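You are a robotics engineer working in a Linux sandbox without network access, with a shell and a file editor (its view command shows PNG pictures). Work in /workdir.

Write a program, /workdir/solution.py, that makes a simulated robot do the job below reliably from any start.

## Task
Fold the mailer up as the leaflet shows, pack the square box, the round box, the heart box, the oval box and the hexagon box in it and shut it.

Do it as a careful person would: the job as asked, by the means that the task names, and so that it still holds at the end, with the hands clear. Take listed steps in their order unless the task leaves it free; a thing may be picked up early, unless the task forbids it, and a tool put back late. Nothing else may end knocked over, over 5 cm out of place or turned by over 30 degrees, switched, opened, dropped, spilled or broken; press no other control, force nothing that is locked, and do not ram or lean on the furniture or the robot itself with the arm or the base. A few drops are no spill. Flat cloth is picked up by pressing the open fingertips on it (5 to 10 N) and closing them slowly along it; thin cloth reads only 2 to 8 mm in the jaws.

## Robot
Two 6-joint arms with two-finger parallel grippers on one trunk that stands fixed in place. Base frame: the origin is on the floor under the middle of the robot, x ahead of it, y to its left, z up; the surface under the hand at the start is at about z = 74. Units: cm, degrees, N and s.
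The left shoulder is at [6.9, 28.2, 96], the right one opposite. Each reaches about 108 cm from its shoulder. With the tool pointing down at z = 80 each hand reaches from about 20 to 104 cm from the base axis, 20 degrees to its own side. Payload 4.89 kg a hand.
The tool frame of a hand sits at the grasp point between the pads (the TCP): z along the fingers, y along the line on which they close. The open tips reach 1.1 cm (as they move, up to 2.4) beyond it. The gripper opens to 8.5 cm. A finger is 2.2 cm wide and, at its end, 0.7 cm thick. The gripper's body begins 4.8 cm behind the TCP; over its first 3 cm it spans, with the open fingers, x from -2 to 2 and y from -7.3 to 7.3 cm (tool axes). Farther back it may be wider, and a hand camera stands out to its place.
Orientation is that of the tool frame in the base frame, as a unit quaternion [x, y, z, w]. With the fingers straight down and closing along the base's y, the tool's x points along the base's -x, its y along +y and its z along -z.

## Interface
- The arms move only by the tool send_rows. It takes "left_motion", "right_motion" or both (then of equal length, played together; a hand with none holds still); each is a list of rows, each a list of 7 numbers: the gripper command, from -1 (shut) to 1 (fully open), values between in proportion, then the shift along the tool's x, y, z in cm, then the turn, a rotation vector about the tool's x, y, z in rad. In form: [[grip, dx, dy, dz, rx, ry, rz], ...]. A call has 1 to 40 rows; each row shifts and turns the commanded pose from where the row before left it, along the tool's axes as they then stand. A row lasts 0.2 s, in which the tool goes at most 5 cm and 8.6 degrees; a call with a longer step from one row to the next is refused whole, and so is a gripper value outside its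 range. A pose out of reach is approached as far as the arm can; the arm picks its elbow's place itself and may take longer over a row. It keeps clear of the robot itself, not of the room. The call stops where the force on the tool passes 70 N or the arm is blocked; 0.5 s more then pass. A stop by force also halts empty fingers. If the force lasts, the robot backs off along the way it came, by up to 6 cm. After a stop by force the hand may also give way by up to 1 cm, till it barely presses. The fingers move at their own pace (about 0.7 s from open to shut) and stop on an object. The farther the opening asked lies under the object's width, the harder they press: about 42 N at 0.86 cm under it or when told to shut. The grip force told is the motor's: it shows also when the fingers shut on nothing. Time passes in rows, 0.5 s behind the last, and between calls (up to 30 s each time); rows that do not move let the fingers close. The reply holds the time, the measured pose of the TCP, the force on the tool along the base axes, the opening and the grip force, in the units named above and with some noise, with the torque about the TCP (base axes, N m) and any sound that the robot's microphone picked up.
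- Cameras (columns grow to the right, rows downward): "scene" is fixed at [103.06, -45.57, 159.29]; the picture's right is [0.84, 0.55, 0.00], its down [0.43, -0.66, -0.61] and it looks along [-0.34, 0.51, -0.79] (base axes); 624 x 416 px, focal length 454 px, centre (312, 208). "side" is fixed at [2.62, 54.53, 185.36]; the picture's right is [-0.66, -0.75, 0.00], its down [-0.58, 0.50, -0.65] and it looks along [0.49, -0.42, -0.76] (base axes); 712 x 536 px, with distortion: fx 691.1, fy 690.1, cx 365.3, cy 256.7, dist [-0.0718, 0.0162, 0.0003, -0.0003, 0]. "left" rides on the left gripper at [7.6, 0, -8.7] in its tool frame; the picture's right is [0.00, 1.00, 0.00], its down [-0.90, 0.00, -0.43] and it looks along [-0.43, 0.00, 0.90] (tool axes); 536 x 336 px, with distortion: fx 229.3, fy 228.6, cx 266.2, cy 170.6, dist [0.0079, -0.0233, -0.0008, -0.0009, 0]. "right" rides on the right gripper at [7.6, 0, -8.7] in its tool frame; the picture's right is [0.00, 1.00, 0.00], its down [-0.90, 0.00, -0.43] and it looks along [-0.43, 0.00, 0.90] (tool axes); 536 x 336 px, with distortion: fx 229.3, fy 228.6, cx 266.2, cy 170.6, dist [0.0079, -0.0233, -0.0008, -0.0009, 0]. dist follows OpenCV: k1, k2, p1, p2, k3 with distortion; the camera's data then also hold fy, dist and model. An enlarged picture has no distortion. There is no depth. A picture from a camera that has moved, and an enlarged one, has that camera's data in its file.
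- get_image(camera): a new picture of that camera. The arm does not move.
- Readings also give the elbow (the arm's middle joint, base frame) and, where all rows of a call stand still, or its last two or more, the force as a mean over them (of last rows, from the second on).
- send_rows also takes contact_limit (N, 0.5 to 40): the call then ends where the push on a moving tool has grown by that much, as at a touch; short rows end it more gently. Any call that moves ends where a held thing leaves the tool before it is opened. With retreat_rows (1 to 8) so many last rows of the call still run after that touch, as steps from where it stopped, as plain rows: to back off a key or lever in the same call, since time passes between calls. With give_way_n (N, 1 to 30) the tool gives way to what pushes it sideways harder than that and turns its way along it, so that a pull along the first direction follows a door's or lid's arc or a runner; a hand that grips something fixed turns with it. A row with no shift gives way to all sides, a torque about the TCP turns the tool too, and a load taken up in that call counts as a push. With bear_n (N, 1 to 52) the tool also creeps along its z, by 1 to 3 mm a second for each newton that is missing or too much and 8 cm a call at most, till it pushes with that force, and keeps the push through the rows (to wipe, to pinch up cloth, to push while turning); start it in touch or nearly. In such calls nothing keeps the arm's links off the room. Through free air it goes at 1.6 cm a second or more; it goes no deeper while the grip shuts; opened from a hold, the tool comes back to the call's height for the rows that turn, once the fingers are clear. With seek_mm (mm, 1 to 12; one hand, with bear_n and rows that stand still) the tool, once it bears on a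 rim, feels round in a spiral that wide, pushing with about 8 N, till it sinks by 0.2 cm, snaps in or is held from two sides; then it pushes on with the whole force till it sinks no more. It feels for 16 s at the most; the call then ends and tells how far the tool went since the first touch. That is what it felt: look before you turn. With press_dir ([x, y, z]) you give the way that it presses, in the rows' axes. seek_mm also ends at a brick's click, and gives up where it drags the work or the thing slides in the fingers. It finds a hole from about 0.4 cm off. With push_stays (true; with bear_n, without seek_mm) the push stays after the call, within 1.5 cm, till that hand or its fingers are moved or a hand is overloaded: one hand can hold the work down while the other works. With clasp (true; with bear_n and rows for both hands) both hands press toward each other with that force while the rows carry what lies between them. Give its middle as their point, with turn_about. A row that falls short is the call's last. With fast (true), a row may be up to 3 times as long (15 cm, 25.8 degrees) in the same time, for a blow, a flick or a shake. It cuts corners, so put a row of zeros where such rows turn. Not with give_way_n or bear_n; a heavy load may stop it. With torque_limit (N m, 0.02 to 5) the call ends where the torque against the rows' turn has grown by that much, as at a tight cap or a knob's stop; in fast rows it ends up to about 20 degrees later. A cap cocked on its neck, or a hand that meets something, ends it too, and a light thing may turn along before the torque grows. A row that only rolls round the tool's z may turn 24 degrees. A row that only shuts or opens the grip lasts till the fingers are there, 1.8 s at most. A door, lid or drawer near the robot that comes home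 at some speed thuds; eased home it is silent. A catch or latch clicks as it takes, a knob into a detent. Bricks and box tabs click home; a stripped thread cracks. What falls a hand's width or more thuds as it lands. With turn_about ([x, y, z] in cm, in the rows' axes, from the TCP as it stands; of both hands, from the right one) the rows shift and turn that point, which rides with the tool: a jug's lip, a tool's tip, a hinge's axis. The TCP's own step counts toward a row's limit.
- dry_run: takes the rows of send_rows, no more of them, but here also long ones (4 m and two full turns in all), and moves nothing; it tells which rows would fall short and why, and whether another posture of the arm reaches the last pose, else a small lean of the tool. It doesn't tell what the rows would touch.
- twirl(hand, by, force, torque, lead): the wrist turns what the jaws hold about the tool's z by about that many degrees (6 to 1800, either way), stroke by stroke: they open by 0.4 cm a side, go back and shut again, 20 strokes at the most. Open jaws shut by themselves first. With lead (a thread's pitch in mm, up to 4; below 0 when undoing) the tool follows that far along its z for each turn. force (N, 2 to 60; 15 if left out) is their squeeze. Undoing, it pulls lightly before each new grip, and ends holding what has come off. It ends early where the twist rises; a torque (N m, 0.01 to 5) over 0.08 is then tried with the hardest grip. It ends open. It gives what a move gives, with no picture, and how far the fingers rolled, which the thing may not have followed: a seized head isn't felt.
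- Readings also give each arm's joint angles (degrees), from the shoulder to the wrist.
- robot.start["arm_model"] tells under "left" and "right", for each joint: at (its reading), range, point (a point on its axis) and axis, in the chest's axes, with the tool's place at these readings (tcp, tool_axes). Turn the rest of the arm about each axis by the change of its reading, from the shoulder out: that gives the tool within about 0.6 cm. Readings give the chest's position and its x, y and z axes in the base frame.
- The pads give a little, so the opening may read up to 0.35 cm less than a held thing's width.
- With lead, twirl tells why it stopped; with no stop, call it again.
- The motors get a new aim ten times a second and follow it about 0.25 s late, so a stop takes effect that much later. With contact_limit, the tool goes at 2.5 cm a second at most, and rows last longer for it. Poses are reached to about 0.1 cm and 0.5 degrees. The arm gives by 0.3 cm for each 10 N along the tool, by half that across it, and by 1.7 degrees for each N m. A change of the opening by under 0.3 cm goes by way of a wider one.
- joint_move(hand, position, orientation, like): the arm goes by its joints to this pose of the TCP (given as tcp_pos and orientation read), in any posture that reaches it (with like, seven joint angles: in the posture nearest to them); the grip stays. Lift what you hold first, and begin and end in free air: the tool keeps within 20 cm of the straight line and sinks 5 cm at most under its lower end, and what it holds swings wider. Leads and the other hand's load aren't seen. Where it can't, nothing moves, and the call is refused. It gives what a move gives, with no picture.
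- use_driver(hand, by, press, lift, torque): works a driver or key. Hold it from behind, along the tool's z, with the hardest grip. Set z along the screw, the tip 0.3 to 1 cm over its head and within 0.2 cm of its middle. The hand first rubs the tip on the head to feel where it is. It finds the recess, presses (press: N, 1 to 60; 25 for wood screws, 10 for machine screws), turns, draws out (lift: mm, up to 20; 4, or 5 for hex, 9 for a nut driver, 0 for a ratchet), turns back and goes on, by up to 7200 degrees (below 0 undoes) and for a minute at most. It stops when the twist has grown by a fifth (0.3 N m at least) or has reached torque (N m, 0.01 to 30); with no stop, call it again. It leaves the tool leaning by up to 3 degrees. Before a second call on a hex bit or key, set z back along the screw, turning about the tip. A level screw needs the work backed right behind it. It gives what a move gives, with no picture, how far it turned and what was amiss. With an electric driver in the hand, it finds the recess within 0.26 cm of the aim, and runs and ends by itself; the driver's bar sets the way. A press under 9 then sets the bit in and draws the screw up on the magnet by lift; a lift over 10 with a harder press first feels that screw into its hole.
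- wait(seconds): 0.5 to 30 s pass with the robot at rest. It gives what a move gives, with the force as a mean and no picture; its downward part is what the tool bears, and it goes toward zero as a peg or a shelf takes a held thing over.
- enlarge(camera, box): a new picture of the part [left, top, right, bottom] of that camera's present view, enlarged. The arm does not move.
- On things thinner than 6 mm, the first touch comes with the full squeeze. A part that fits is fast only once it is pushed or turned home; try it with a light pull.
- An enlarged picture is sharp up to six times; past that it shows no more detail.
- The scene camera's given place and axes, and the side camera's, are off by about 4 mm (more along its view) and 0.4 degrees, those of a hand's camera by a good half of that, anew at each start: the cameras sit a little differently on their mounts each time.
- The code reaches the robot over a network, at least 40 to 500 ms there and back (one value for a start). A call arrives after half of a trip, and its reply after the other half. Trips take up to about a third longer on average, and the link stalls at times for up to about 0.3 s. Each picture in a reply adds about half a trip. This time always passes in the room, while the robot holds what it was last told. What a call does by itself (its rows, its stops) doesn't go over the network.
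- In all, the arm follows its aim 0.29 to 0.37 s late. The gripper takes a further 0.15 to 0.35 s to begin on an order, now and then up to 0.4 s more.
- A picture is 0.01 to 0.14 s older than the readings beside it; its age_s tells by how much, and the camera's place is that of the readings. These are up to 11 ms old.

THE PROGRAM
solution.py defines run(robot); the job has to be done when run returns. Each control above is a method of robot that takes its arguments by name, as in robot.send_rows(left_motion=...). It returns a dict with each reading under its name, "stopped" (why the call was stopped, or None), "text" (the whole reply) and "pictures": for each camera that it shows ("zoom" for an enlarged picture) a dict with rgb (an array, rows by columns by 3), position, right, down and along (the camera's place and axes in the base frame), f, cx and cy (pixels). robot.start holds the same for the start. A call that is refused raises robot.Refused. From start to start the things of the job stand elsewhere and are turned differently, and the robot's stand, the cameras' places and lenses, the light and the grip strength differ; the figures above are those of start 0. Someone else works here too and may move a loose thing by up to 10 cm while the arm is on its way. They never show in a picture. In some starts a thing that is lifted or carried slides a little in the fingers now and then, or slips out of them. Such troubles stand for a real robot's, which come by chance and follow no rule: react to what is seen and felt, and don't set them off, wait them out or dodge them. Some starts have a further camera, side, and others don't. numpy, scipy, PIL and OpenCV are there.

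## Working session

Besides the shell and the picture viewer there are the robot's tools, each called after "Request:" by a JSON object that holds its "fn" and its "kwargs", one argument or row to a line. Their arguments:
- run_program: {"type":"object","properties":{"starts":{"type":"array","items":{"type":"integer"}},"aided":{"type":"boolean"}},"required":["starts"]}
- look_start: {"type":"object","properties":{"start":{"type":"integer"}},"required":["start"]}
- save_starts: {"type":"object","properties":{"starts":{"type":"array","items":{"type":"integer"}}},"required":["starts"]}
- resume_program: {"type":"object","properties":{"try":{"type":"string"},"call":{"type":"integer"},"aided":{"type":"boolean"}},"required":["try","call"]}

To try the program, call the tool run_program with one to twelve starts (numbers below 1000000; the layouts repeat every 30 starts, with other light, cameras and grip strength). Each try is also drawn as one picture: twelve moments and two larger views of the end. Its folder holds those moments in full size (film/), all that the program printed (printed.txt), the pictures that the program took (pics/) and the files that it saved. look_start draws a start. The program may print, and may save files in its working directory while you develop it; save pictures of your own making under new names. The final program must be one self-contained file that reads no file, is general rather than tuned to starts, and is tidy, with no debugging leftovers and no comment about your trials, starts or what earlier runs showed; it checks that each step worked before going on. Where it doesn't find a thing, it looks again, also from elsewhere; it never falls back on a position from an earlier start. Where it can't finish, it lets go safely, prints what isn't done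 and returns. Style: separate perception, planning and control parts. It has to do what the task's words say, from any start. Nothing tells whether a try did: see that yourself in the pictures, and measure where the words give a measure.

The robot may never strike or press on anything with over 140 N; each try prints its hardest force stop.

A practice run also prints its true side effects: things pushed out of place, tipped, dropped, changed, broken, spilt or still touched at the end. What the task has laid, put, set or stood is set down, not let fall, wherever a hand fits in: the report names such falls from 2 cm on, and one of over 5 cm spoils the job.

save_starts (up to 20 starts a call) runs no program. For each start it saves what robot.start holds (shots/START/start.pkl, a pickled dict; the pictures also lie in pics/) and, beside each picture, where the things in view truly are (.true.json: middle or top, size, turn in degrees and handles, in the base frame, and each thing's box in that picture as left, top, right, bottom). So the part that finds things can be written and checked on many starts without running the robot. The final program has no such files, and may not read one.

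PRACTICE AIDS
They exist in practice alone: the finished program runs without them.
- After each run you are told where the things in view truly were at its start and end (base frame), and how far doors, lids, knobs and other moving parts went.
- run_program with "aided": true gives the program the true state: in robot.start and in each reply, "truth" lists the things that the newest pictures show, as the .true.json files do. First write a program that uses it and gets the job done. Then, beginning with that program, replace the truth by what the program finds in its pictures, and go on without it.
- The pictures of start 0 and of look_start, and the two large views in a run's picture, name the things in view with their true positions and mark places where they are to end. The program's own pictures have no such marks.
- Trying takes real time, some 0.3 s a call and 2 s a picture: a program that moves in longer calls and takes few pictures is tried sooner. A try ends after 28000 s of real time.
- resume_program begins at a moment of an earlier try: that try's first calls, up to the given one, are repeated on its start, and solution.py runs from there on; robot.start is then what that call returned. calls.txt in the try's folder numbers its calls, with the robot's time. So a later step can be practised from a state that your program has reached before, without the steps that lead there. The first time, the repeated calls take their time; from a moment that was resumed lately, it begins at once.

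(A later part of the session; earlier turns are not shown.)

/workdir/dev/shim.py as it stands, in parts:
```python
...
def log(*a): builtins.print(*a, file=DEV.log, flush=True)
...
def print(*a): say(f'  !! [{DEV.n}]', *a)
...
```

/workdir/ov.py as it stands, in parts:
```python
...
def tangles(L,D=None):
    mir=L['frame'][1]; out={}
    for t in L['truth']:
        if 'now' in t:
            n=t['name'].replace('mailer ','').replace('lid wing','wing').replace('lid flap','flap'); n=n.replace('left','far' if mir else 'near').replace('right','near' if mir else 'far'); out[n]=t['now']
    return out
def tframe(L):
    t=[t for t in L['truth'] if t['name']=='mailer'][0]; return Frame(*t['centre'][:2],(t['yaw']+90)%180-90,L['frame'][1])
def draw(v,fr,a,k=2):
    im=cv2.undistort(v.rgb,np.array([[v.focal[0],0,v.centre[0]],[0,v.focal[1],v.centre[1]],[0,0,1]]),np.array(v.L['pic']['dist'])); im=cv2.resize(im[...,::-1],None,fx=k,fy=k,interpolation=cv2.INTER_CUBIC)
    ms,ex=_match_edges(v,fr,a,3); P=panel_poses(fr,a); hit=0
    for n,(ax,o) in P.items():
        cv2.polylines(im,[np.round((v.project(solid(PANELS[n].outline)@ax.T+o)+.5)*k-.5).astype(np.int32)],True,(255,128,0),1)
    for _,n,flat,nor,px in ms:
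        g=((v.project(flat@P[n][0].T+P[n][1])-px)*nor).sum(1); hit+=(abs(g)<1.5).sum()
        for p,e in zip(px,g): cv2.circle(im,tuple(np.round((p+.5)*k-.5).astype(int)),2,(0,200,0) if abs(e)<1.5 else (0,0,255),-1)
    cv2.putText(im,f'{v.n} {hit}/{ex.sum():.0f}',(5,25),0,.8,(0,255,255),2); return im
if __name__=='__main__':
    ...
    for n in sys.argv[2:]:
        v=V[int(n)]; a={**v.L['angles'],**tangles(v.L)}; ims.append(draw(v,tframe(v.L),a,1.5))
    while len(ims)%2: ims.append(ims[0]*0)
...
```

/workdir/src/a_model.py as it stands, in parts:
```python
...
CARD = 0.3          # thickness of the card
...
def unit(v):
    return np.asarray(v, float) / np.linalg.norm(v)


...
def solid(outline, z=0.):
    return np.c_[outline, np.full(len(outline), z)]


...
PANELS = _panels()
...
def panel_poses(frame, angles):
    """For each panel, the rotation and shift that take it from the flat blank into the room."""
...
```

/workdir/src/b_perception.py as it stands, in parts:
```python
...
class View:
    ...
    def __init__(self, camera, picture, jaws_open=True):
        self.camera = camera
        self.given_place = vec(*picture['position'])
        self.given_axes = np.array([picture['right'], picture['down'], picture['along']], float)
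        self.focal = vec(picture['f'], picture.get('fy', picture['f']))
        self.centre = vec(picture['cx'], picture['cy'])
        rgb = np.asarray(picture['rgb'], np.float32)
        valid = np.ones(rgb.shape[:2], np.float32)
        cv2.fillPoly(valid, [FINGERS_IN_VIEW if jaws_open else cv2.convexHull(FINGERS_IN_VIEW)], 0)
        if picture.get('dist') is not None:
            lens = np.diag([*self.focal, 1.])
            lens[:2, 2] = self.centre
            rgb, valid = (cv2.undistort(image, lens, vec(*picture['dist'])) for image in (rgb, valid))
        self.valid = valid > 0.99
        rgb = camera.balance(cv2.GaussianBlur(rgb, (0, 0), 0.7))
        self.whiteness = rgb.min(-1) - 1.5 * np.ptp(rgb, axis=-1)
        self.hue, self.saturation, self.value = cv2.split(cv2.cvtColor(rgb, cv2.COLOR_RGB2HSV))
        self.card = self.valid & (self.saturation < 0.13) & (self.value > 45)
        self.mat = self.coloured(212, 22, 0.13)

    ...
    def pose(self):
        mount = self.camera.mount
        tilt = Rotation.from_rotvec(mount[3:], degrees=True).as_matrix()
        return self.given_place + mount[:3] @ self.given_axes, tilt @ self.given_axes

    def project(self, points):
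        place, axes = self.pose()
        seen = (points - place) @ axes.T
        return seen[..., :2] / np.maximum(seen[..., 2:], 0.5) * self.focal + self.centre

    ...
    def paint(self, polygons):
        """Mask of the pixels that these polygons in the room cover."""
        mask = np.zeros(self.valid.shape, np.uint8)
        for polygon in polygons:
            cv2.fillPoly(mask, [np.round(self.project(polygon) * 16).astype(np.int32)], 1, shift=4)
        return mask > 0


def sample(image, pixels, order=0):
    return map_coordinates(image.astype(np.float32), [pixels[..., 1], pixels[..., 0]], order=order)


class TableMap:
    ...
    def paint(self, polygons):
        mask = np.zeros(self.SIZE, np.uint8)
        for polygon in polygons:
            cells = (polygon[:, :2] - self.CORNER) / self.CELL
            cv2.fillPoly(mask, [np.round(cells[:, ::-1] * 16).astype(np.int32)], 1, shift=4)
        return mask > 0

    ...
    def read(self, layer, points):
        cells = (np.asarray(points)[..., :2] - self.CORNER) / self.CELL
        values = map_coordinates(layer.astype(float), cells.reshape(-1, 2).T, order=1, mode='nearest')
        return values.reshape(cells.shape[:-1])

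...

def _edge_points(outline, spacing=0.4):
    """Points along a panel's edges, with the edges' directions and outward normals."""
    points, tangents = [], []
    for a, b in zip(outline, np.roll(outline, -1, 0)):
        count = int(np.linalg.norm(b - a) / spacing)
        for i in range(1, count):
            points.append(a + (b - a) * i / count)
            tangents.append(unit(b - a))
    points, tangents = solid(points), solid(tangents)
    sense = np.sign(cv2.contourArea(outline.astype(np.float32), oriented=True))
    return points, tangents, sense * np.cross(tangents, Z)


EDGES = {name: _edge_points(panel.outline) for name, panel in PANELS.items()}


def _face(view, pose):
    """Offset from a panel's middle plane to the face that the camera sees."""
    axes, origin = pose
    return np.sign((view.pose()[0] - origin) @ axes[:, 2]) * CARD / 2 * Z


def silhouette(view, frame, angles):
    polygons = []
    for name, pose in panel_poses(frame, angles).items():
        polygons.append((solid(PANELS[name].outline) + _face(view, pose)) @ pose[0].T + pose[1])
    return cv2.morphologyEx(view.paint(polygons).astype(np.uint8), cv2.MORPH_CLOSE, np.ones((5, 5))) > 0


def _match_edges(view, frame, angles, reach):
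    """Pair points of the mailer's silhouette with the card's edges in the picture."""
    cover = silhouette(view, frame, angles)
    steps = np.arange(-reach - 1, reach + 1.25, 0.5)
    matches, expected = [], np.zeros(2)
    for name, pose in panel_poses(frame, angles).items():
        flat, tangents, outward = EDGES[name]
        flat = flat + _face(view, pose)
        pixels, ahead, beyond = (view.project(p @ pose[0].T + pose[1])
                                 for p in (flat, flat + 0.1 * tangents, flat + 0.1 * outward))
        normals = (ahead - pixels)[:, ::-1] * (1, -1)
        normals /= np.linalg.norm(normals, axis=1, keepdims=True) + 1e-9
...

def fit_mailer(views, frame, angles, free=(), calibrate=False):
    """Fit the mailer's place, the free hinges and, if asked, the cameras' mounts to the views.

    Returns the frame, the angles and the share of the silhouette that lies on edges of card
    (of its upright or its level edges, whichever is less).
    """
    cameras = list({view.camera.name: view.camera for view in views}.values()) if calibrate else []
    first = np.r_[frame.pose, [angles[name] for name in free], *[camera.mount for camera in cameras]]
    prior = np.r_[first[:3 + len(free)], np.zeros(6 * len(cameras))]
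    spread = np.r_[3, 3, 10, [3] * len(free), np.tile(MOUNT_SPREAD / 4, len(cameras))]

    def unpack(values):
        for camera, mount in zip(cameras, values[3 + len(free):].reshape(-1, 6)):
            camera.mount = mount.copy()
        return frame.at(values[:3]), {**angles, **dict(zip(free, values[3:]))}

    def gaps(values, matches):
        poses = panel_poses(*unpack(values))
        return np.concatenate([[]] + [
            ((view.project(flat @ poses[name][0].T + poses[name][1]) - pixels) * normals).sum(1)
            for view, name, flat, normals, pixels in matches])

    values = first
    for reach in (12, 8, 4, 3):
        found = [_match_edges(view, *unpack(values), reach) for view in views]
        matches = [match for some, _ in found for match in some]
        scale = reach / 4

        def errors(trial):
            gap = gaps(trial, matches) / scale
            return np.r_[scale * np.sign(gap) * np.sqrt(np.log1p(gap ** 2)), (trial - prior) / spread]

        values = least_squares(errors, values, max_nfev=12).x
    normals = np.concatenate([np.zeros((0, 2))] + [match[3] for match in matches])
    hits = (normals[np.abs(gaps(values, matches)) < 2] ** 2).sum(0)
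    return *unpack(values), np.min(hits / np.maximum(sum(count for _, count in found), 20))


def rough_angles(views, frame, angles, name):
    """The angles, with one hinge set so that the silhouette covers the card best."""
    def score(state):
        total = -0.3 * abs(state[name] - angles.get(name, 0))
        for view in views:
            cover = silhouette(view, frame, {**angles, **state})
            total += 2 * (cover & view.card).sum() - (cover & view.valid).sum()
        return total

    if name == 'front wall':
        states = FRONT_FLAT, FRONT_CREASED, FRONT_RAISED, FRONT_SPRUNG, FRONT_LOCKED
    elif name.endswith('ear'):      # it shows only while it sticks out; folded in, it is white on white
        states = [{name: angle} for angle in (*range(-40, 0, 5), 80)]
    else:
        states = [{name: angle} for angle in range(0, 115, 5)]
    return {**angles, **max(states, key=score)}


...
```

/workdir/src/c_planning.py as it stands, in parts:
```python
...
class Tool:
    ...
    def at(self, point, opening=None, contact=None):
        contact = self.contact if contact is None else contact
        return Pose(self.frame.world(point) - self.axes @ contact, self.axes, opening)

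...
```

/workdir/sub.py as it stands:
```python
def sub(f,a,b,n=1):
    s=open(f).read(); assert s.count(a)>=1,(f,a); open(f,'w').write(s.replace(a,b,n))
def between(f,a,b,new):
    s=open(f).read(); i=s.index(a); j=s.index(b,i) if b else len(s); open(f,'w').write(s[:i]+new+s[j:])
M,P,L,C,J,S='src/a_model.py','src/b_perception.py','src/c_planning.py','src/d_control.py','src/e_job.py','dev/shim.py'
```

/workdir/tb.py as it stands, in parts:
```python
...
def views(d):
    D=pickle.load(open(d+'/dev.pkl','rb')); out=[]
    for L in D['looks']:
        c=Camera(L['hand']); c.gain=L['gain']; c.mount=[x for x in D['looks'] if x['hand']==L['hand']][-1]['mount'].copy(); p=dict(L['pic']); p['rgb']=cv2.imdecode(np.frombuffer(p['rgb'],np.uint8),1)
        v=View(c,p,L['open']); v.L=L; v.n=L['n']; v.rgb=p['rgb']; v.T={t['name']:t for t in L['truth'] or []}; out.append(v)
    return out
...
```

```bash
cd /workdir; grep -n "FIT\|====\|!!\|MISM" runs/053_start2/log.txt | cut -c1-200 | sed -n '/==== 4/,$p'; for s in 13 5 1; do echo == $s;  sed -n '/==== 10/,$p' runs/053_start$s/log.txt | grep FIT | cut -c1-200; done; sed -n '/==== 11/,$p' runs/053_start1/log.txt | grep -v FIT | cut -c1-110 | paste - - | sed 's/  */ /g' | tail -22
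```

```text
216:==== 4 fold the wings and the flap (call 184)
224:   FIT [192] q=0.89 [68.67 -8.69 -0.76] d=[0.06 0.06 0.09] {} | bw=0 l=0 lbe=80 lf=0 llw=0 ls=90 rbe=78 rlw=0 rs=90 dM=[-0.07 -0.11] -0.2
261:   FIT [227, 228] q=0.81 [68.61 -8.88 -0.78] d=[-0.05 -0.18 -0.01] {} | fw=89 iw=86 l=0 lf=76 lfe=90 llw=97 rfe=90 rlw=98 wt=93 dM=[-0.01 -0.12] -0.2
262:   FIT [227, 228] q=0.82 [68.61 -8.89 -0.68] d=[-0.01 -0.01  0.1 ] {'near wing': 98, 'far wing': 99, 'flap': 76} | fw=89 iw=86 l=0 lf=76 lfe=90 llw=97 rfe=90 rlw=98 wt=93 dM=[-0.01 -0.11] -0.3
263:==== 5 pack the square box (call 228)
273:   MISMATCH 0.000
278:   FIT [243] q=0.61 [68.69 -8.88 -1.11] d=[ 0.08  0.01 -0.43] {} | bw=0 fw=89 iw=86 lbe=80 ls=90 rbe=77 rfe=90 rs=90 wt=93 dM=[-0.09 -0.12] 0.1
280:==== 6 pack the round box (call 243)
290:   MISMATCH 0.004
295:   FIT [258] q=0.53 [68.7  -8.94 -0.76] d=[ 0.01 -0.06  0.34] {} | bw=0 fw=89 iw=86 lbe=80 ls=90 rbe=77 rfe=90 rs=90 wt=93 dM=[-0.1  -0.06] -0.2
297:==== 7 pack the heart box (call 258)
307:   MISMATCH 0.000
312:   FIT [273] q=0.61 [68.82 -8.91 -0.8 ] d=[ 0.12  0.03 -0.04] {} | bw=0 fw=89 iw=86 lbe=80 ls=90 rbe=77 rfe=90 rs=90 wt=93 dM=[-0.22 -0.09] -0.2
314:==== 8 pack the oval box (call 273)
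324:   MISMATCH 0.003
329:   FIT [288] q=0.50 [68.72 -8.91 -0.69] d=[-0.1  -0.    0.12] {} | bw=0 fw=89 iw=86 lbe=80 ls=90 rbe=77 rfe=90 rs=90 wt=93 dM=[-0.12 -0.09] -0.3
330:  !! [288] pack the oval box: the mailer has moved
335:   FIT [292, 293] q=0.74 [68.62 -8.97 -0.61] d=[-0.19 -0.06  0.19] {} | fw=89 iw=86 l=0 lf=76 lfe=90 rfe=90 rlw=98 rs=90 wt=93 dM=[-0.02 -0.03] -0.4
353:   MISMATCH 0.007
358:   FIT [308] q=0.67 [68.86 -8.94 -0.88] d=[ 0.24  0.03 -0.27] {} | bw=0 fw=89 iw=86 lbe=80 ls=90 rbe=77 rfe=90 rs=90 wt=93 dM=[-0.26 -0.06] -0.1
360:==== 9 pack the hexagon box (call 308)
369:   MISMATCH 0.000
374:   FIT [322] q=0.60 [68.86 -8.93 -0.94] d=[-0.01  0.01 -0.06] {} | bw=0 fw=89 iw=86 lbe=80 ls=90 rbe=77 rfe=90 rs=90 wt=93 dM=[-0.26 -0.07] -0.1
376:==== 10 raise the back wall (call 322)
385:   FIT [331] q=0.55 [68.61 -8.57 -0.63] d=[-0.25  0.36  0.31] {} | bw=0 fw=89 iw=86 lbe=80 rbe=77 rfe=90 rlw=98 rs=90 wt=93 dM=[-0.01 -0.43] -0.4
404:   FIT [345, 346] q=0.51 [68.64 -9.15 -0.19] d=[ 0.03 -0.57  0.43] {} | fw=89 iw=92 l=0 lf=76 lfe=90 llw=94 rfe=90 rlw=98 wt=87 dM=[-0.14 -0.05] -0.8
405:   FIT [345, 346] q=0.46 [68.63 -9.13 -0.36] d=[-0.01  0.02 -0.17] {'back wall': 42, 'lid': 1} | fw=89 iw=92 l=0 lf=76 lfe=90 llw=94 rfe=90 rlw=98 wt=87 dM=[-0.13 -0.07] -0.6
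414:   FIT [349, 351, 354, 356] q=0.70 [68.98 -9.06 -0.69] d=[ 0.37 -0.49 -0.06] {} | bw=42 fw=89 iw=92 l=0 lbe=84 lf=76 lfe=90 llw=94 rbe=84 rfe=90 rlw=98 rs=89 wt=87 dM=[-0.48 -0.14] -0.3
437:   FIT [359, 360] q=0.47 [68.66 -9.17 -0.3 ] d=[-0.32 -0.11  0.39] {} | fw=89 iw=92 l=0 lf=76 lfe=90 llw=94 rfe=90 rlw=98 wt=87 dM=[-0.16 -0.03] -0.7
438:   FIT [359, 360] q=0.49 [68.64 -9.16 -0.24] d=[-0.02  0.01  0.06] {'back wall': 43, 'lid': -1} | fw=89 iw=92 l=0 lf=76 lfe=90 llw=94 rfe=90 rlw=98 wt=87 dM=[-0.14 -0.04] -0.8
447:   FIT [363, 365, 368, 370] q=0.33 [106.48  70.7   89.63] d=[-6.02 -0.3  -0.37] {} | bw=42 fw=89 iw=92 l=0 lf=76 lfe=90 llw=94 ls=89 rbe=84 rfe=90 rlw=98 rs=89 wt=87 dM=[-37.98 -79.9 ] 89.4
459:   FIT [373, 374] q=0.25 [106.84  72.78  90.16] d=[0.36 2.08 0.53] {} | bw=42 l=0 lbe=84 lf=76 llw=94 ls=89 rbe=84 rlw=98 rs=89 dM=[-38.34 -81.98] 88.8
460:   FIT [373, 374] q=0.22 [106.59  72.79  90.05] d=[0.11 2.09 0.43] {'back wall': 45, 'lid': 0} | bw=42 l=0 lbe=84 lf=76 llw=94 ls=89 rbe=84 rlw=98 rs=89 dM=[-38.09 -81.99] 88.9
469:   FIT [377, 379, 382, 384] q=0.11 [98.42 70.68 89.4 ] d=[-8.06 -0.01 -0.23] {} | bw=42 fw=89 iw=92 l=0 lbe=84 lf=76 lfe=90 llw=94 ls=89 rfe=90 rlw=98 wt=87 dM=[-29.92 -79.88] 89.6
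492:   FIT [387, 388] q=0.02 [ 92.02  69.46 113.38] d=[-6.4  -1.22 23.99] {} | bw=42 l=0 lbe=84 lf=76 llw=94 ls=89 rbe=84 rlw=98 rs=89 dM=[-23.52 -78.66] 65.6
493:   FIT [387, 388] q=0.35 [94.56 72.84 89.67] d=[-3.86  2.15  0.27] {'back wall': 112, 'lid': 11} | bw=42 l=0 lbe=84 lf=76 llw=94 ls=89 rbe=84 rlw=98 rs=89 dM=[-26.06 -82.04] 89.3
== 13
   FIT [295] q=0.63 [73.21  9.06  0.5 ] d=[-0.02 -0.19  0.15] {} | bw=0 fw=89 iw=86 lbe=80 lfe=90 llw=102 ls=90 rbe=79 wt=93 dM=[-0.01  0.14] 0.5
   FIT [309, 310] q=0.65 [73.12  9.47  0.14] d=[-0.09  0.4  -0.36] {} | fw=89 iw=89 l=-1 lf=80 lfe=90 llw=102 rfe=90 rlw=94 wt=90 dM=[-0.02 -0.07] 0.9
   FIT [309, 310] q=0.56 [73.11  9.49  0.41] d=[-0.01  0.03  0.27] {'back wall': 44, 'lid': -2} | fw=89 iw=89 l=-1 lf=80 lfe=90 llw=102 rfe=90 rlw=94 wt=90 dM=[-0.01 -0.09] 0.6
   FIT [382, 383] q=0.96 [73.12  9.39  1.  ] d=[ 0.01 -0.11  0.59] {} | bw=87 fw=89 l=92 lf=87 ls=89 rlw=94 rs=89 wt=90
   FIT [382, 383] q=0.85 [73.2   9.43  1.04] d=[0.08 0.04 0.04] {'back wall': 84, 'lid': 102} | bw=87 fw=89 l=92 lf=87 ls=89 rlw=94 rs=89 wt=90
== 5
   FIT [299] q=0.64 [68.44 -9.53 -0.08] d=[-0.07 -0.08 -0.38] {} | bw=0 fw=89 iw=86 lbe=79 rbe=78 rfe=90 rlw=95 rs=90 wt=93 dM=[0.06 0.03] 0.1
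   FIT [313, 314] q=0.64 [68.49 -9.59  0.04] d=[ 0.05 -0.06  0.13] {} | fw=89 iw=90 l=-2 lf=74 lfe=90 llw=93 rfe=90 rlw=95 wt=88 dM=[-0.09  0.09] -1.0
   FIT [313, 314] q=0.65 [68.48 -9.6  -0.09] d=[-0.01 -0.01 -0.13] {'back wall': 42, 'lid': -1} | fw=89 iw=90 l=-2 lf=74 lfe=90 llw=93 rfe=90 rlw=95 wt=88 dM=[-0.08  0.1 ] -0.9
   FIT [388, 389] q=0.95 [68.6  -9.63 -0.73] d=[ 0.12 -0.03 -0.64] {} | bw=87 fw=89 iw=90 l=93 lf=86 ls=89 rlw=95 rs=89 wt=88 dM=[-0.    0.03] -0.3
   FIT [388, 389] q=0.93 [68.64 -9.66 -0.67] d=[ 0.03 -0.03  0.06] {'back wall': 86, 'lid': 91} | bw=87 fw=89 iw=90 l=93 lf=86 ls=89 rlw=95 rs=89 wt=88 dM=[-0.04  0.06] -0.3
== 1
   FIT [320] q=0.72 [74.09 -9.82  0.4 ] d=[-0.12 -0.07 -0.59] {} | bw=0 fw=89 iw=86 lbe=77 rbe=79 rfe=90 rlw=99 rs=90 wt=93 dM=[0.01 0.12] -0.4
   FIT [334, 335] q=0.57 [74.11 -9.81 -0.09] d=[ 0.02  0.01 -0.48] {} | fw=89 iw=91 l=-5 lf=75 lfe=90 llw=94 rfe=90 rlw=99 wt=88 dM=[-0.21  0.01] -0.9
   FIT [334, 335] q=0.61 [74.09 -9.81 -0.23] d=[-0.02  0.   -0.14] {'back wall': 39, 'lid': -1} | fw=89 iw=91 l=-5 lf=75 lfe=90 llw=94 rfe=90 rlw=99 wt=88 dM=[-0.19  0.01] -0.8
   FIT [406, 407] q=0.93 [74.29 -9.61 -0.14] d=[0.2  0.2  0.09] {} | bw=87 fw=89 iw=91 l=95 lf=84 ls=90 rs=90 wt=88 dM=[-0.29  0.01] -0.9
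   FIT [406, 407] q=0.90 [74.34 -9.65 -0.1 ] d=[ 0.05 -0.04  0.04] {'back wall': 85, 'lid': 90} | bw=87 fw=89 iw=91 l=95 lf=84 ls=90 rs=90 wt=88 dM=[-0.34  0.05] -0.9
 W l=-5 lf=75 [-0.19 0.01 0.1 ] -0.8	[361] 800 l8 p=[ 0.46 29.15 23.22] e=[ 0.46 -0.12 -0.11] F=[-0.2 0.4 0.7] o=0.02/32
 W lf=75 bw=42 [-0.19 0.01 0.1 ] -0.8	[366] 803 l6 p=[ 0.04 24.86 8.39] e=[ 0.04 -0.14 -0.19] F=[0.5 0. 0.7] o=0.02/32
 W l=-5 lf=75 [-0.19 0.01 0.1 ] -0.8	[371] 812 l37 p=[-0.14 1.53 10.81] e=[-0.14 -0.1 -0.22] F=[-0.4 1.1 0.3] o=0.02/34
 W l=57 lf=75 bw=91 [-0.19 0.01 0.1 ] -0.8	[373] 813 l4 p=[-0.2 0.83 9.68] e=[-0.2 -0.12 -0.22] F=[ 1. -0.3 1.5] o=0.02/34
 W l=68 lf=75 bw=91 [-0.19 0.01 0.1 ] -0.8	[375] 815 l4 p=[-0.2 0.54 8.98] e=[-0.2 -0.07 -0.16] F=[0.69 1.6 3.5 ] o=0.02/34
 W l=74 lf=83 bw=91 [-0.19 0.01 0.1 ] -0.8	[377] 816 r2 p=[ 0.02 -8.37 7.17] e=[0.02 0. 0.06] F=[ 0.1 -0.9 -0.1] o=0.0/36
 W l=74 lf=85 bw=91 [-0.19 0.01 0.1 ] -0.8	[379] 818 r4 p=[ 0.2 -7.39 7.08] e=[ 0.2 -0.02 -0.03] F=[ 0.21 -1.3 0.1 ] o=0.0/34
 W l=76 lf=102 bw=89 [-0.09 0.11 0.1 ] 0.2	[381] 819 r4 p=[ 0.07 -7.36 6.69] e=[0.07 0.01 0.48] F=[ 0.6 -0.7 7.3] o=0.0/34
 W l=78 lf=99 bw=88 [-0.19 0.21 0.1 ] 0.2	[383] 821 l4 p=[-0.15 0.29 8.24] e=[-0.15 -0.04 -0.12] F=[0.6 1.2 3.3] o=0.02/34
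 W l=82 lf=98 bw=88 [-0.19 0.21 0.1 ] 0.2	[385] 822 l3 p=[-0.17 0.25 7.8 ] e=[-0.17 0.05 -0.08] F=[1.09 1.6 4.1 ] o=0.02/34
 W l=86 lf=97 bw=88 [-0.19 0.21 0.1 ] 0.2	[387] 824 l3 p=[-0.18 0.12 7.3 ] e=[-0.18 0.02 -0.09] F=[-0.31 1.9 4. ] o=0.02/34
 W l=91 lf=88 bw=87 [-0.19 0.21 0.1 ] 0.2	[389] 826 r8 p=[ -0.03 -15.59 12.05] e=[-0.03 -0.02 -0.06] F=[-0.5 0.1 0.3] o=0.0/36
 W l=92 lf=87 bw=87 [-0.19 0.21 0.1 ] 0.2	[391] 828 l3 p=[-0.21 -0.06 6.73] e=[-0.21 -0.07 -0.17] F=[ 0.1 -0.3 2.5] o=0.02/34
 W l=94 lf=86 bw=88 [-0.19 0.21 0.1 ] 0.2	[393] 829 l3 p=[-0.22 -0.09 6.54] e=[-0.22 -0.05 0.13] F=[-2.11 1.49 8.4 ] o=0.02/34
 W l=94 lf=85 bw=88 [-0.19 0.21 0.1 ] 0.2	[395] 830 l3 p=[-0.21 -0.12 6.52] e=[-0.21 -0.06 0.44] F=[-3.1 0.89 13.3 ] o=0.02/34
 W l=94 lf=86 bw=89 [-0.09 0.21 0.1 ] 0.2	[397] 832 l4 p=[-0.23 -0.05 6.5 ] e=[-0.23 0.03 1.1 ] F=[-2.7 -0.31 23.8 ] o=0.02/34
 W l=95 lf=85 bw=88 [-0.09 0.21 0.1 ] 0.2	[400] 866 l12 p=[-0.19 0.28 7.91] e=[-0.19 -0.01 -0.29] F=[-0.1 0.3 0.6] o=0.02/32
 W l=95 lf=84 bw=87 [-0.09 0.21 0.1 ] -0.8	[402] 869 l11 p=[ 0.31 14.3 23.17] e=[ 0.31 0.03 -0.16] F=[0.4 0.6 0.7] o=0.02/31
 W l=95 lf=84 bw=87 [-0.09 0.21 0.1 ] -0.8	[404] 872 l9 p=[ 0.36 20.9 21.27] e=[ 0.36 -0.1 -0.12] F=[ 0.1 -0.1 0.2] o=8.51/0
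[404] 872 r9 p=[ 0. -4.85 21.42] e=[0. 0.15 0.03] F=[-0.8 0.1 0.2] o=8.52/0	 W l=95 lf=84 bw=87 [-0.09 0.21 0.1 ] -0.8
11 shut the lid: call 407 t=872 bw=87 fw=89 iw=91 l=95 lf=84 ls=90 rs=90 wt=88 dM=[-0.34 0.05] -0.9	[408] 879 l15 p=[-11.84 51.58 26.46] e=[ 0.58 -0.05 0.46] F=[-0.8 -0.5 -0.2] o=8.51/0
[408] 879 r15 p=[-12.05 -32.55 26.05] e=[ 0.23 -0.18 0.05] F=[0.3 0.3 0.2] o=8.52/0	cpu 52 t 879.1
```

```bash
cd /workdir; cat bench.py; sed -i "s/a={\*\*v.L\['angles'\],\*\*tangles(v.L)}; ims.append(draw(v,tframe(v.L),a,1.5))/a={**v.L['angles'],**tangles(v.L)}; ims.append(draw(v,tframe(v.L),a,2.2)[100:620,250:950])/" ov.py; python3 ov.py runs/053_start2 345 346 288 331
```

```text
from ov import *
import re,tb
def cases(dirs):
    for d in dirs:
        V={v.n:v for v in views(d)}
        for l in open(d+'/log.txt'):
            m=re.match(r'\s+FIT (\[.*?\])',l)
            if m:
                vs=[V[n] for n in eval(m.group(1))]
                if len(vs)>2 or vs[0].L['frame'] is None or not any(t['name']=='mailer' for t in vs[0].L['truth']): continue
                a=dict(vs[0].L['angles'])
                for v in vs: a.update(tangles(v.L))
                if abs(a.get('front wall',0)-89)>5 and a.get('front wall',0)>5: continue
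                yield d,vs,tframe(vs[0].L),a
if __name__=='__main__':
    rng=np.random.default_rng(0); R={}
    for d,vs,fr,a in cases(sys.argv[1:]):
        st='flat' if a.get('near side',0)<5 else 'sides' if a.get('front wall',0)<5 else 'tray' if a.get('flap',0)<5 else 'tuck'
        f,_,q=fit_mailer(vs,fr.at(fr.pose+rng.normal(size=3)*(.5,.5,1.5)),a); e=f.pose-fr.pose
        g,_,q2=fit_mailer(vs,fr.at(fr.pose+np.r_[unit(rng.normal(size=2))*rng.uniform(2,7),rng.normal()*5]),a); bad=np.linalg.norm((g.pose-fr.pose)[:2])>.6
        R.setdefault((st,len(vs)),[]).append([*np.abs(e),q,q2*bad])
        if q<.6 or abs(e[:2]).max()>.35 or q2*bad>.5: print(d,[v.n for v in vs],st,e,round(q,2),'| bad',g.pose-fr.pose,round(q2,2))
    for k in sorted(R): a=np.array(R[k]); print(k,len(a),'mean',a.mean(0),'max',a.max(0),'minq',a[:,3].min().round(2))
```

View /workdir/pics/m.png

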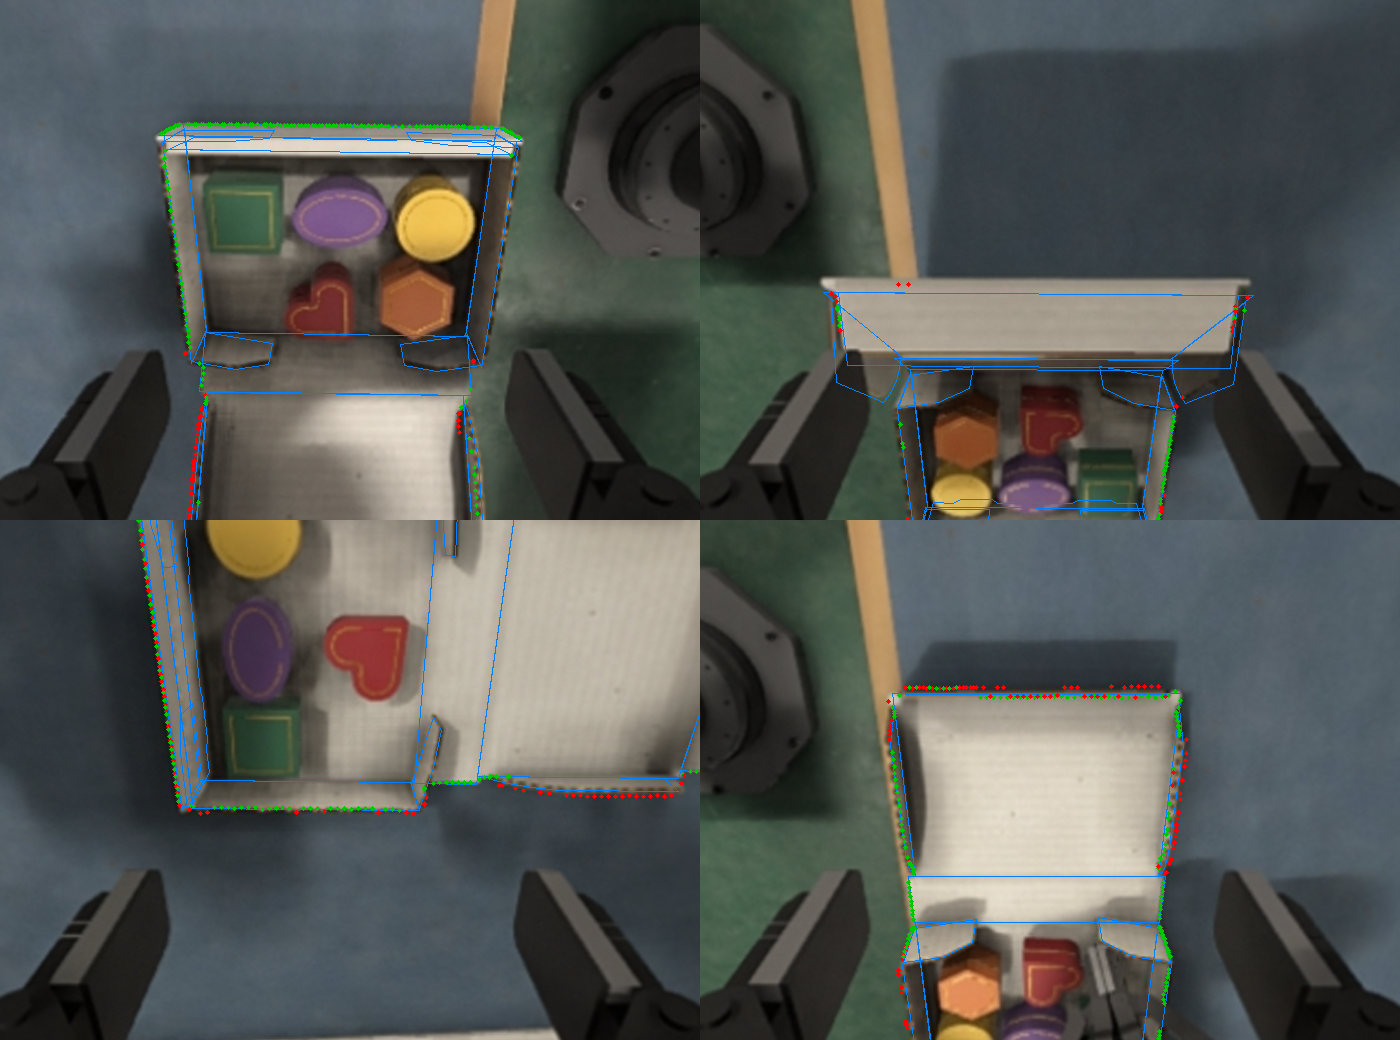

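```bash
cd /workdir; cp src/b_perception.py dev/b_old.py; cat > bench.py <<'E'
from ov import *
import re,tb,os
def cases(dirs):
    for d in dirs:
        V={v.n:v for v in views(d)}; seen=set()
        for l in open(d+'/log.txt'):
            m=re.match(r'\s+FIT (\[.*?\])',l)
            if m and m[1] not in seen:
                seen.add(m[1]); vs=[V[n] for n in eval(m.group(1))]
                if len(vs)>2 or vs[0].L['frame'] is None or not any(t['name']=='mailer' for t in vs[0].L['truth']): continue
                if np.linalg.norm(vs[0].L['frame'][0][:2]-tframe(vs[0].L).pose[:2])>3: continue
                a=dict(vs[0].L['angles'])
                for v in vs: a.update(tangles(v.L))
                if abs(a.get('front wall',0)-89)>5 and a.get('front wall',0)>5: continue
                if a.get('lid',0)>50: a.update({'back wall':87,'lid':93})
                yield d,vs,tframe(vs[0].L),a
if __name__=='__main__':
    rng=np.random.default_rng(0); R={}
    for d,vs,fr,a in cases(sys.argv[1:]):
        st='flat' if a.get('near side',0)<5 else 'sides' if a.get('front wall',0)<5 else 'tray' if a.get('flap',0)<5 else 'tuck' if a.get('back wall',0)<20 else 'up' if a.get('lid',0)<20 else 'shut'
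        f,_,q=fit_mailer(vs,fr.at(fr.pose+rng.normal(size=3)*(.5,.5,1.5)),a); e=f.pose-fr.pose
        g,_,q2=fit_mailer(vs,fr.at(fr.pose+np.r_[unit(rng.normal(size=2))*rng.uniform(2,7),rng.normal()*5]),a); bad=np.linalg.norm((g.pose-fr.pose)[:2])>.6
        R.setdefault((st,len(vs)),[]).append([*np.abs(e),q,q2*bad])
        if os.environ.get('V') and (q<.6 or abs(e[:2]).max()>.35 or q2*bad>.5): print(d,[v.n for v in vs],st,e,round(q,2),'| bad',g.pose-fr.pose,round(q2,2))
    for k in sorted(R): a=np.array(R[k]); print(k,len(a),'mean',a.mean(0),'max',a.max(0),'minq',a[:,3].min().round(2))
E
time python3 bench.py runs/053_start* runs/052_start{0,3}
cat > tmp1.py <<'E'
from sub import *
sub(P,"        self.whiteness = rgb.min(-1) - 1.5 * np.ptp(rgb, axis=-1)\n","        self.whiteness = rgb.min(-1) - 1.5 * np.ptp(rgb, axis=-1)\n        self.warmth = rgb[..., 0] - rgb[..., 2]\n")
between(P,'def _edge_points','def fit_mailer','''def _edge_points(outline, spacing=0.4):
    """Points along a panel's edges, with the edges' directions."""
    points, tangents = [], []
    for a, b in zip(outline, np.roll(outline, -1, 0)):
        count = int(np.linalg.norm(b - a) / spacing)
        for i in range(1, count):
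            points.append(a + (b - a) * i / count)
            tangents.append(unit(b - a))
    return solid(points), solid(tangents)


EDGES = {name: _edge_points(panel.outline) for name, panel in PANELS.items()}


def silhouette(view, frame, angles):
    polygons = [solid(PANELS[name].outline, face) @ axes.T + origin
                for name, (axes, origin) in panel_poses(frame, angles).items() for face in (-CARD / 2, CARD / 2)]
    return cv2.morphologyEx(view.paint(polygons).astype(np.uint8), cv2.MORPH_CLOSE, np.ones((5, 5))) > 0


def _outline(view, frame, angles):
    """For each panel, its points on the mailer's silhouette, with their pixels and outward normals."""
    cover = silhouette(view, frame, angles)
    for name, (axes, origin) in panel_poses(frame, angles).items():
        flat, tangents = EDGES[name]
        flat, tangents = np.r_[flat, flat], np.r_[tangents, -tangents]
        pixels, ahead, above = (view.project((flat + step) @ axes.T + origin) for step in (0, tangents / 9, Z / 9))
        normals = (ahead - pixels)[:, ::-1] * (1, -1)
        normals /= np.linalg.norm(normals, axis=1, keepdims=True) + 1e-9
        flat = flat + np.sign(((above - pixels) * normals).sum(1, keepdims=True)) * CARD / 2 * Z
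        pixels = view.project(flat @ axes.T + origin)
        free = (sample(cover, pixels + 2.5 * normals) == 0) & (sample(cover, pixels + 5 * normals) == 0)
        if free.any():
            yield name, flat[free], pixels[free], normals[free]


def _match_edges(view, frame, angles, reach):
    """Pair points of the mailer's silhouette with the card's edges in the picture."""
    steps = np.arange(-reach - 1, reach + 1.25, 0.5)
    for name, flat, pixels, normals in _outline(view, frame, angles):
        lines = pixels[:, None] + steps[:, None] * normals[:, None]
        inner, outer = (lines[:, 1:-1] + way * normals[:, None] for way in (-2.5, 3))
        white, warm = (sample(layer, lines, 1) for layer in (view.whiteness, view.warmth))
        inside, outside = (sample(view.saturation, side, 1) for side in (inner, outer))
        drop = (white[:, :-2] - white[:, 2:]) / (np.abs(white[:, :-2]) + 40)
        strength = (inside < 0.22) * np.clip(8 * (outside - inside), 0, 1) * drop
        # Against the blue mat, colour tells even shaded card and its brown cut edges.
        on_mat = (sample(view.mat, outer) > sample(view.mat, inner)).any(1)
        drop[on_mat] = (warm[:, :-2] - warm[:, 2:])[on_mat] / 30
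        strength[on_mat] = (drop * (sample(view.mat, outer) > sample(view.mat, inner)))[on_mat]
        peak = steps[1:-1][(strength * (1 - 0.3 * np.abs(steps[1:-1]) / reach)).argmax(1)]
        weights = np.maximum(drop, 0) ** 2 * (np.abs(steps[1:-1] - peak[:, None]) <= 2)
        offsets = weights @ steps[1:-1] / (weights.sum(1) + 1e-9)
        found = sample(view.valid, lines).all(1) & (strength.max(1) > 0.07)
        yield view, name, flat[found], normals[found], (pixels + offsets[:, None] * normals)[found]


def agreement(views, frame, angles):
    """The share of the silhouette that parts mailer from mat (upright or level edges, whichever is less)."""
    hits, checked = np.zeros(2), np.zeros(2)
    for view in views:
        for _, _, pixels, normals in _outline(view, frame, angles):
            inner, outer = pixels - 4 * normals, pixels + 4 * normals
            telling = sample(view.valid, inner) * sample(view.mat | view.card, outer)
            checked += telling @ normals ** 2
            hits += telling * (sample(view.mat, outer) > sample(view.mat, inner)) @ normals ** 2
    return np.min(hits / np.maximum(checked, 15))


''')
sub(P,'''    Returns the frame, the angles and the share of the silhouette that lies on edges of card
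    (of its upright or its level edges, whichever is less).
''','''    Returns the frame, the angles and how well they agree with the views.
''')
sub(P,'''        found = [_match_edges(view, *unpack(values), reach) for view in views]
        matches = [match for some, _ in found for match in some]
''','''        matches = [match for view in views for match in _match_edges(view, *unpack(values), reach)]
''')
between(P,"    normals = np.concatenate([np.zeros((0, 2))]","\n\ndef rough_angles","    return *unpack(values), agreement(views, *unpack(values))\n")
sub('ov.py','ms,ex=_match_edges(v,fr,a,3)','ms=list(_match_edges(v,fr,a,3))')
sub('ov.py','{hit}/{ex.sum():.0f}','{agreement([v],fr,a):.2f}')
E
python3 tmp1.py; time V=1 python3 bench.py runs/053_start* runs/052_start{0,3}
```

```text
('flat', 1) 6 mean [0.03 0.07 0.36 0.99 0.03] max [0.05 0.12 0.44 1.   0.08] minq 0.97
('flat', 2) 10 mean [0.04 0.06 0.32 0.99 0.02] max [0.1  0.14 0.59 1.   0.07] minq 0.98
('shut', 1) 1 mean [0.13 0.03 0.31 0.74 0.03] max [0.13 0.03 0.31 0.74 0.03] minq 0.74
('shut', 2) 3 mean [0.14 0.06 0.44 0.82 0.01] max [0.39 0.07 0.76 0.92 0.02] minq 0.66
('sides', 1) 18 mean [0.03 0.06 0.35 0.86 0.07] max [0.11 0.17 0.56 0.95 0.35] minq 0.72
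('sides', 2) 12 mean [0.04 0.04 0.33 0.91 0.01] max [0.09 0.13 0.55 0.94 0.05] minq 0.87
('tray', 1) 6 mean [0.06 0.07 0.4  0.9  0.05] max [0.12 0.11 0.77 0.96 0.13] minq 0.78
('tray', 2) 6 mean [0.05 0.05 0.29 0.87 0.01] max [0.12 0.1  0.49 0.92 0.02] minq 0.79
('tuck', 1) 39 mean [0.07 0.14 0.42 0.75 0.06] max [0.2  0.31 1.17 0.94 0.3 ] minq 0.53
('tuck', 2) 9 mean [0.03 0.05 0.4  0.79 0.03] max [0.1  0.1  0.63 0.9  0.14] minq 0.7
('up', 1) 2 mean [0.11 0.17 0.72 0.59 0.11] max [0.13 0.2  0.79 0.67 0.14] minq 0.52
('up', 2) 5 mean [0.15 0.05 0.22 0.57 0.15] max [0.24 0.11 0.55 0.6  0.25] minq 0.55
runs/052_start3 [317] tuck [-0.08 -0.39 -0.4 ] 0.83 | bad [-0.11 -0.38 -0.83] 0.81
('flat', 1) 6 mean [0.03 0.08 0.35 0.9  0.06] max [0.04 0.16 0.44 0.98 0.23] minq 0.8
('flat', 2) 10 mean [0.05 0.07 0.32 0.95 0.08] max [0.09 0.25 0.57 0.99 0.44] minq 0.87
('shut', 1) 1 mean [0.12 0.05 0.37 0.94 0.06] max [0.12 0.05 0.37 0.94 0.06] minq 0.94
('shut', 2) 3 mean [0.08 0.06 0.35 0.93 0.06] max [0.12 0.08 0.45 0.99 0.16] minq 0.82
('sides', 1) 18 mean [0.04 0.09 0.33 0.93 0.02] max [0.09 0.32 0.61 1.   0.19] minq 0.76
('sides', 2) 12 mean [0.04 0.05 0.33 0.9  0.01] max [0.07 0.2  0.52 0.99 0.05] minq 0.76
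('tray', 1) 6 mean [0.06 0.12 0.33 0.98 0.05] max [0.12 0.21 0.72 0.99 0.18] minq 0.96
('tray', 2) 6 mean [0.06 0.08 0.31 0.95 0.01] max [0.1  0.15 0.54 0.98 0.02] minq 0.89
('tuck', 1) 39 mean [0.09 0.13 0.41 0.93 0.01] max [0.25 0.39 1.   0.99 0.06] minq 0.78
('tuck', 2) 9 mean [0.03 0.06 0.33 0.91 0.  ] max [0.06 0.19 0.77 0.97 0.02] minq 0.84
('up', 1) 2 mean [0.05 0.22 0.17 0.94 0.01] max [0.08 0.24 0.31 0.99 0.01] minq 0.89
('up', 2) 5 mean [0.09 0.06 0.52 0.73 0.01] max [0.14 0.13 0.75 0.98 0.03] minq 0.67
real	2m34.359s
user	2m34.225s
sys	0m2.210s

real	3m2.656s
user	3m2.234s
sys	0m2.492s
```

```bash
cd /workdir; cp src/b_perception.py dev/b_new.py; cat > tmp1.py <<'E'
from sub import *
old=open('dev/b_old.py').read(); keep=old[old.index('def _edge_points'):old.index('def _match_edges')]
sub(P,"        self.warmth = rgb[..., 0] - rgb[..., 2]\n","")
between(P,'def _edge_points','def agreement',keep+'''def _outline(view, frame, angles):
    """For each panel, its points on the mailer's silhouette, with their pixels and outward normals."""
    cover = silhouette(view, frame, angles)
    for name, pose in panel_poses(frame, angles).items():
        flat, tangents, outward = EDGES[name]
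        flat = flat + _face(view, pose)
        pixels, ahead, beyond = (view.project(p @ pose[0].T + pose[1])
                                 for p in (flat, flat + 0.1 * tangents, flat + 0.1 * outward))
        normals = (ahead - pixels)[:, ::-1] * (1, -1)
        normals /= np.linalg.norm(normals, axis=1, keepdims=True) + 1e-9
        normals *= np.sign(((beyond - pixels) * normals).sum(1, keepdims=True))
        free = (sample(cover, pixels + 2.5 * normals) == 0) & (sample(cover, pixels + 5 * normals) == 0)
        if free.any():
            yield name, flat[free], pixels[free], normals[free]


def _match_edges(view, frame, angles, reach):
    """Pair points of the mailer's silhouette with the card's edges in the picture."""
    steps = np.arange(-reach - 1, reach + 1.25, 0.5)
    for name, flat, pixels, normals in _outline(view, frame, angles):
        lines = pixels[:, None] + steps[:, None] * normals[:, None]
        profile = sample(view.whiteness, lines, 1)
        drop = profile[:, :-2] - profile[:, 2:]
        inside, outside = (sample(view.saturation, lines[:, 1:-1] + way * normals[:, None], 1) for way in (-2, 3))
        strength = (inside < 0.22) * np.clip(8 * (outside - inside), 0, 1) * drop / (np.abs(profile[:, :-2]) + 40)
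        peak = steps[1:-1][(strength * (1 - 0.3 * np.abs(steps[1:-1]) / reach)).argmax(1)]
        weights = np.maximum(drop, 0) ** 2 * (np.abs(steps[1:-1] - peak[:, None]) <= 2)
        offsets = weights @ steps[1:-1] / (weights.sum(1) + 1e-9)
        found = sample(view.valid, lines).all(1) & (strength.max(1) > 0.07)
        if found.any():
            yield view, name, flat[found], normals[found], (pixels + offsets[:, None] * normals)[found]


''')
sub(P,"pixels - 4 * normals, pixels + 4 * normals","pixels - 4 * normals, pixels + 5 * normals")
E
python3 tmp1.py; time V=1 python3 bench.py runs/053_start* runs/052_start{0,3}
```

```text
runs/053_start1 [406, 407] shut [ 0.39 -0.04  0.76] 0.89 | bad [ 0.38 -0.04  0.73] 0.89
('flat', 1) 6 mean [0.03 0.07 0.36 0.9  0.02] max [0.05 0.12 0.44 0.98 0.08] minq 0.82
('flat', 2) 10 mean [0.04 0.06 0.32 0.93 0.01] max [0.1  0.14 0.59 0.99 0.05] minq 0.82
('shut', 1) 1 mean [0.13 0.03 0.31 0.75 0.03] max [0.13 0.03 0.31 0.75 0.03] minq 0.75
('shut', 2) 3 mean [0.14 0.06 0.44 0.88 0.  ] max [0.39 0.07 0.76 0.96 0.01] minq 0.78
('sides', 1) 18 mean [0.03 0.06 0.35 0.93 0.05] max [0.11 0.17 0.56 1.   0.24] minq 0.77
('sides', 2) 12 mean [0.04 0.04 0.33 0.91 0.01] max [0.09 0.13 0.55 0.99 0.04] minq 0.78
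('tray', 1) 6 mean [0.06 0.07 0.4  0.98 0.04] max [0.12 0.11 0.77 0.99 0.18] minq 0.97
('tray', 2) 6 mean [0.05 0.05 0.29 0.95 0.01] max [0.12 0.1  0.49 0.99 0.02] minq 0.9
('tuck', 1) 39 mean [0.07 0.14 0.42 0.89 0.01] max [0.2  0.31 1.17 0.99 0.05] minq 0.74
('tuck', 2) 9 mean [0.03 0.05 0.4  0.92 0.01] max [0.1  0.1  0.63 0.96 0.04] minq 0.86
('up', 1) 2 mean [0.11 0.17 0.72 0.92 0.01] max [0.13 0.2  0.79 0.99 0.01] minq 0.85
('up', 2) 5 mean [0.15 0.05 0.22 0.81 0.03] max [0.24 0.11 0.55 0.85 0.05] minq 0.78
real	2m37.244s
user	2m37.026s
sys	0m2.202s
```

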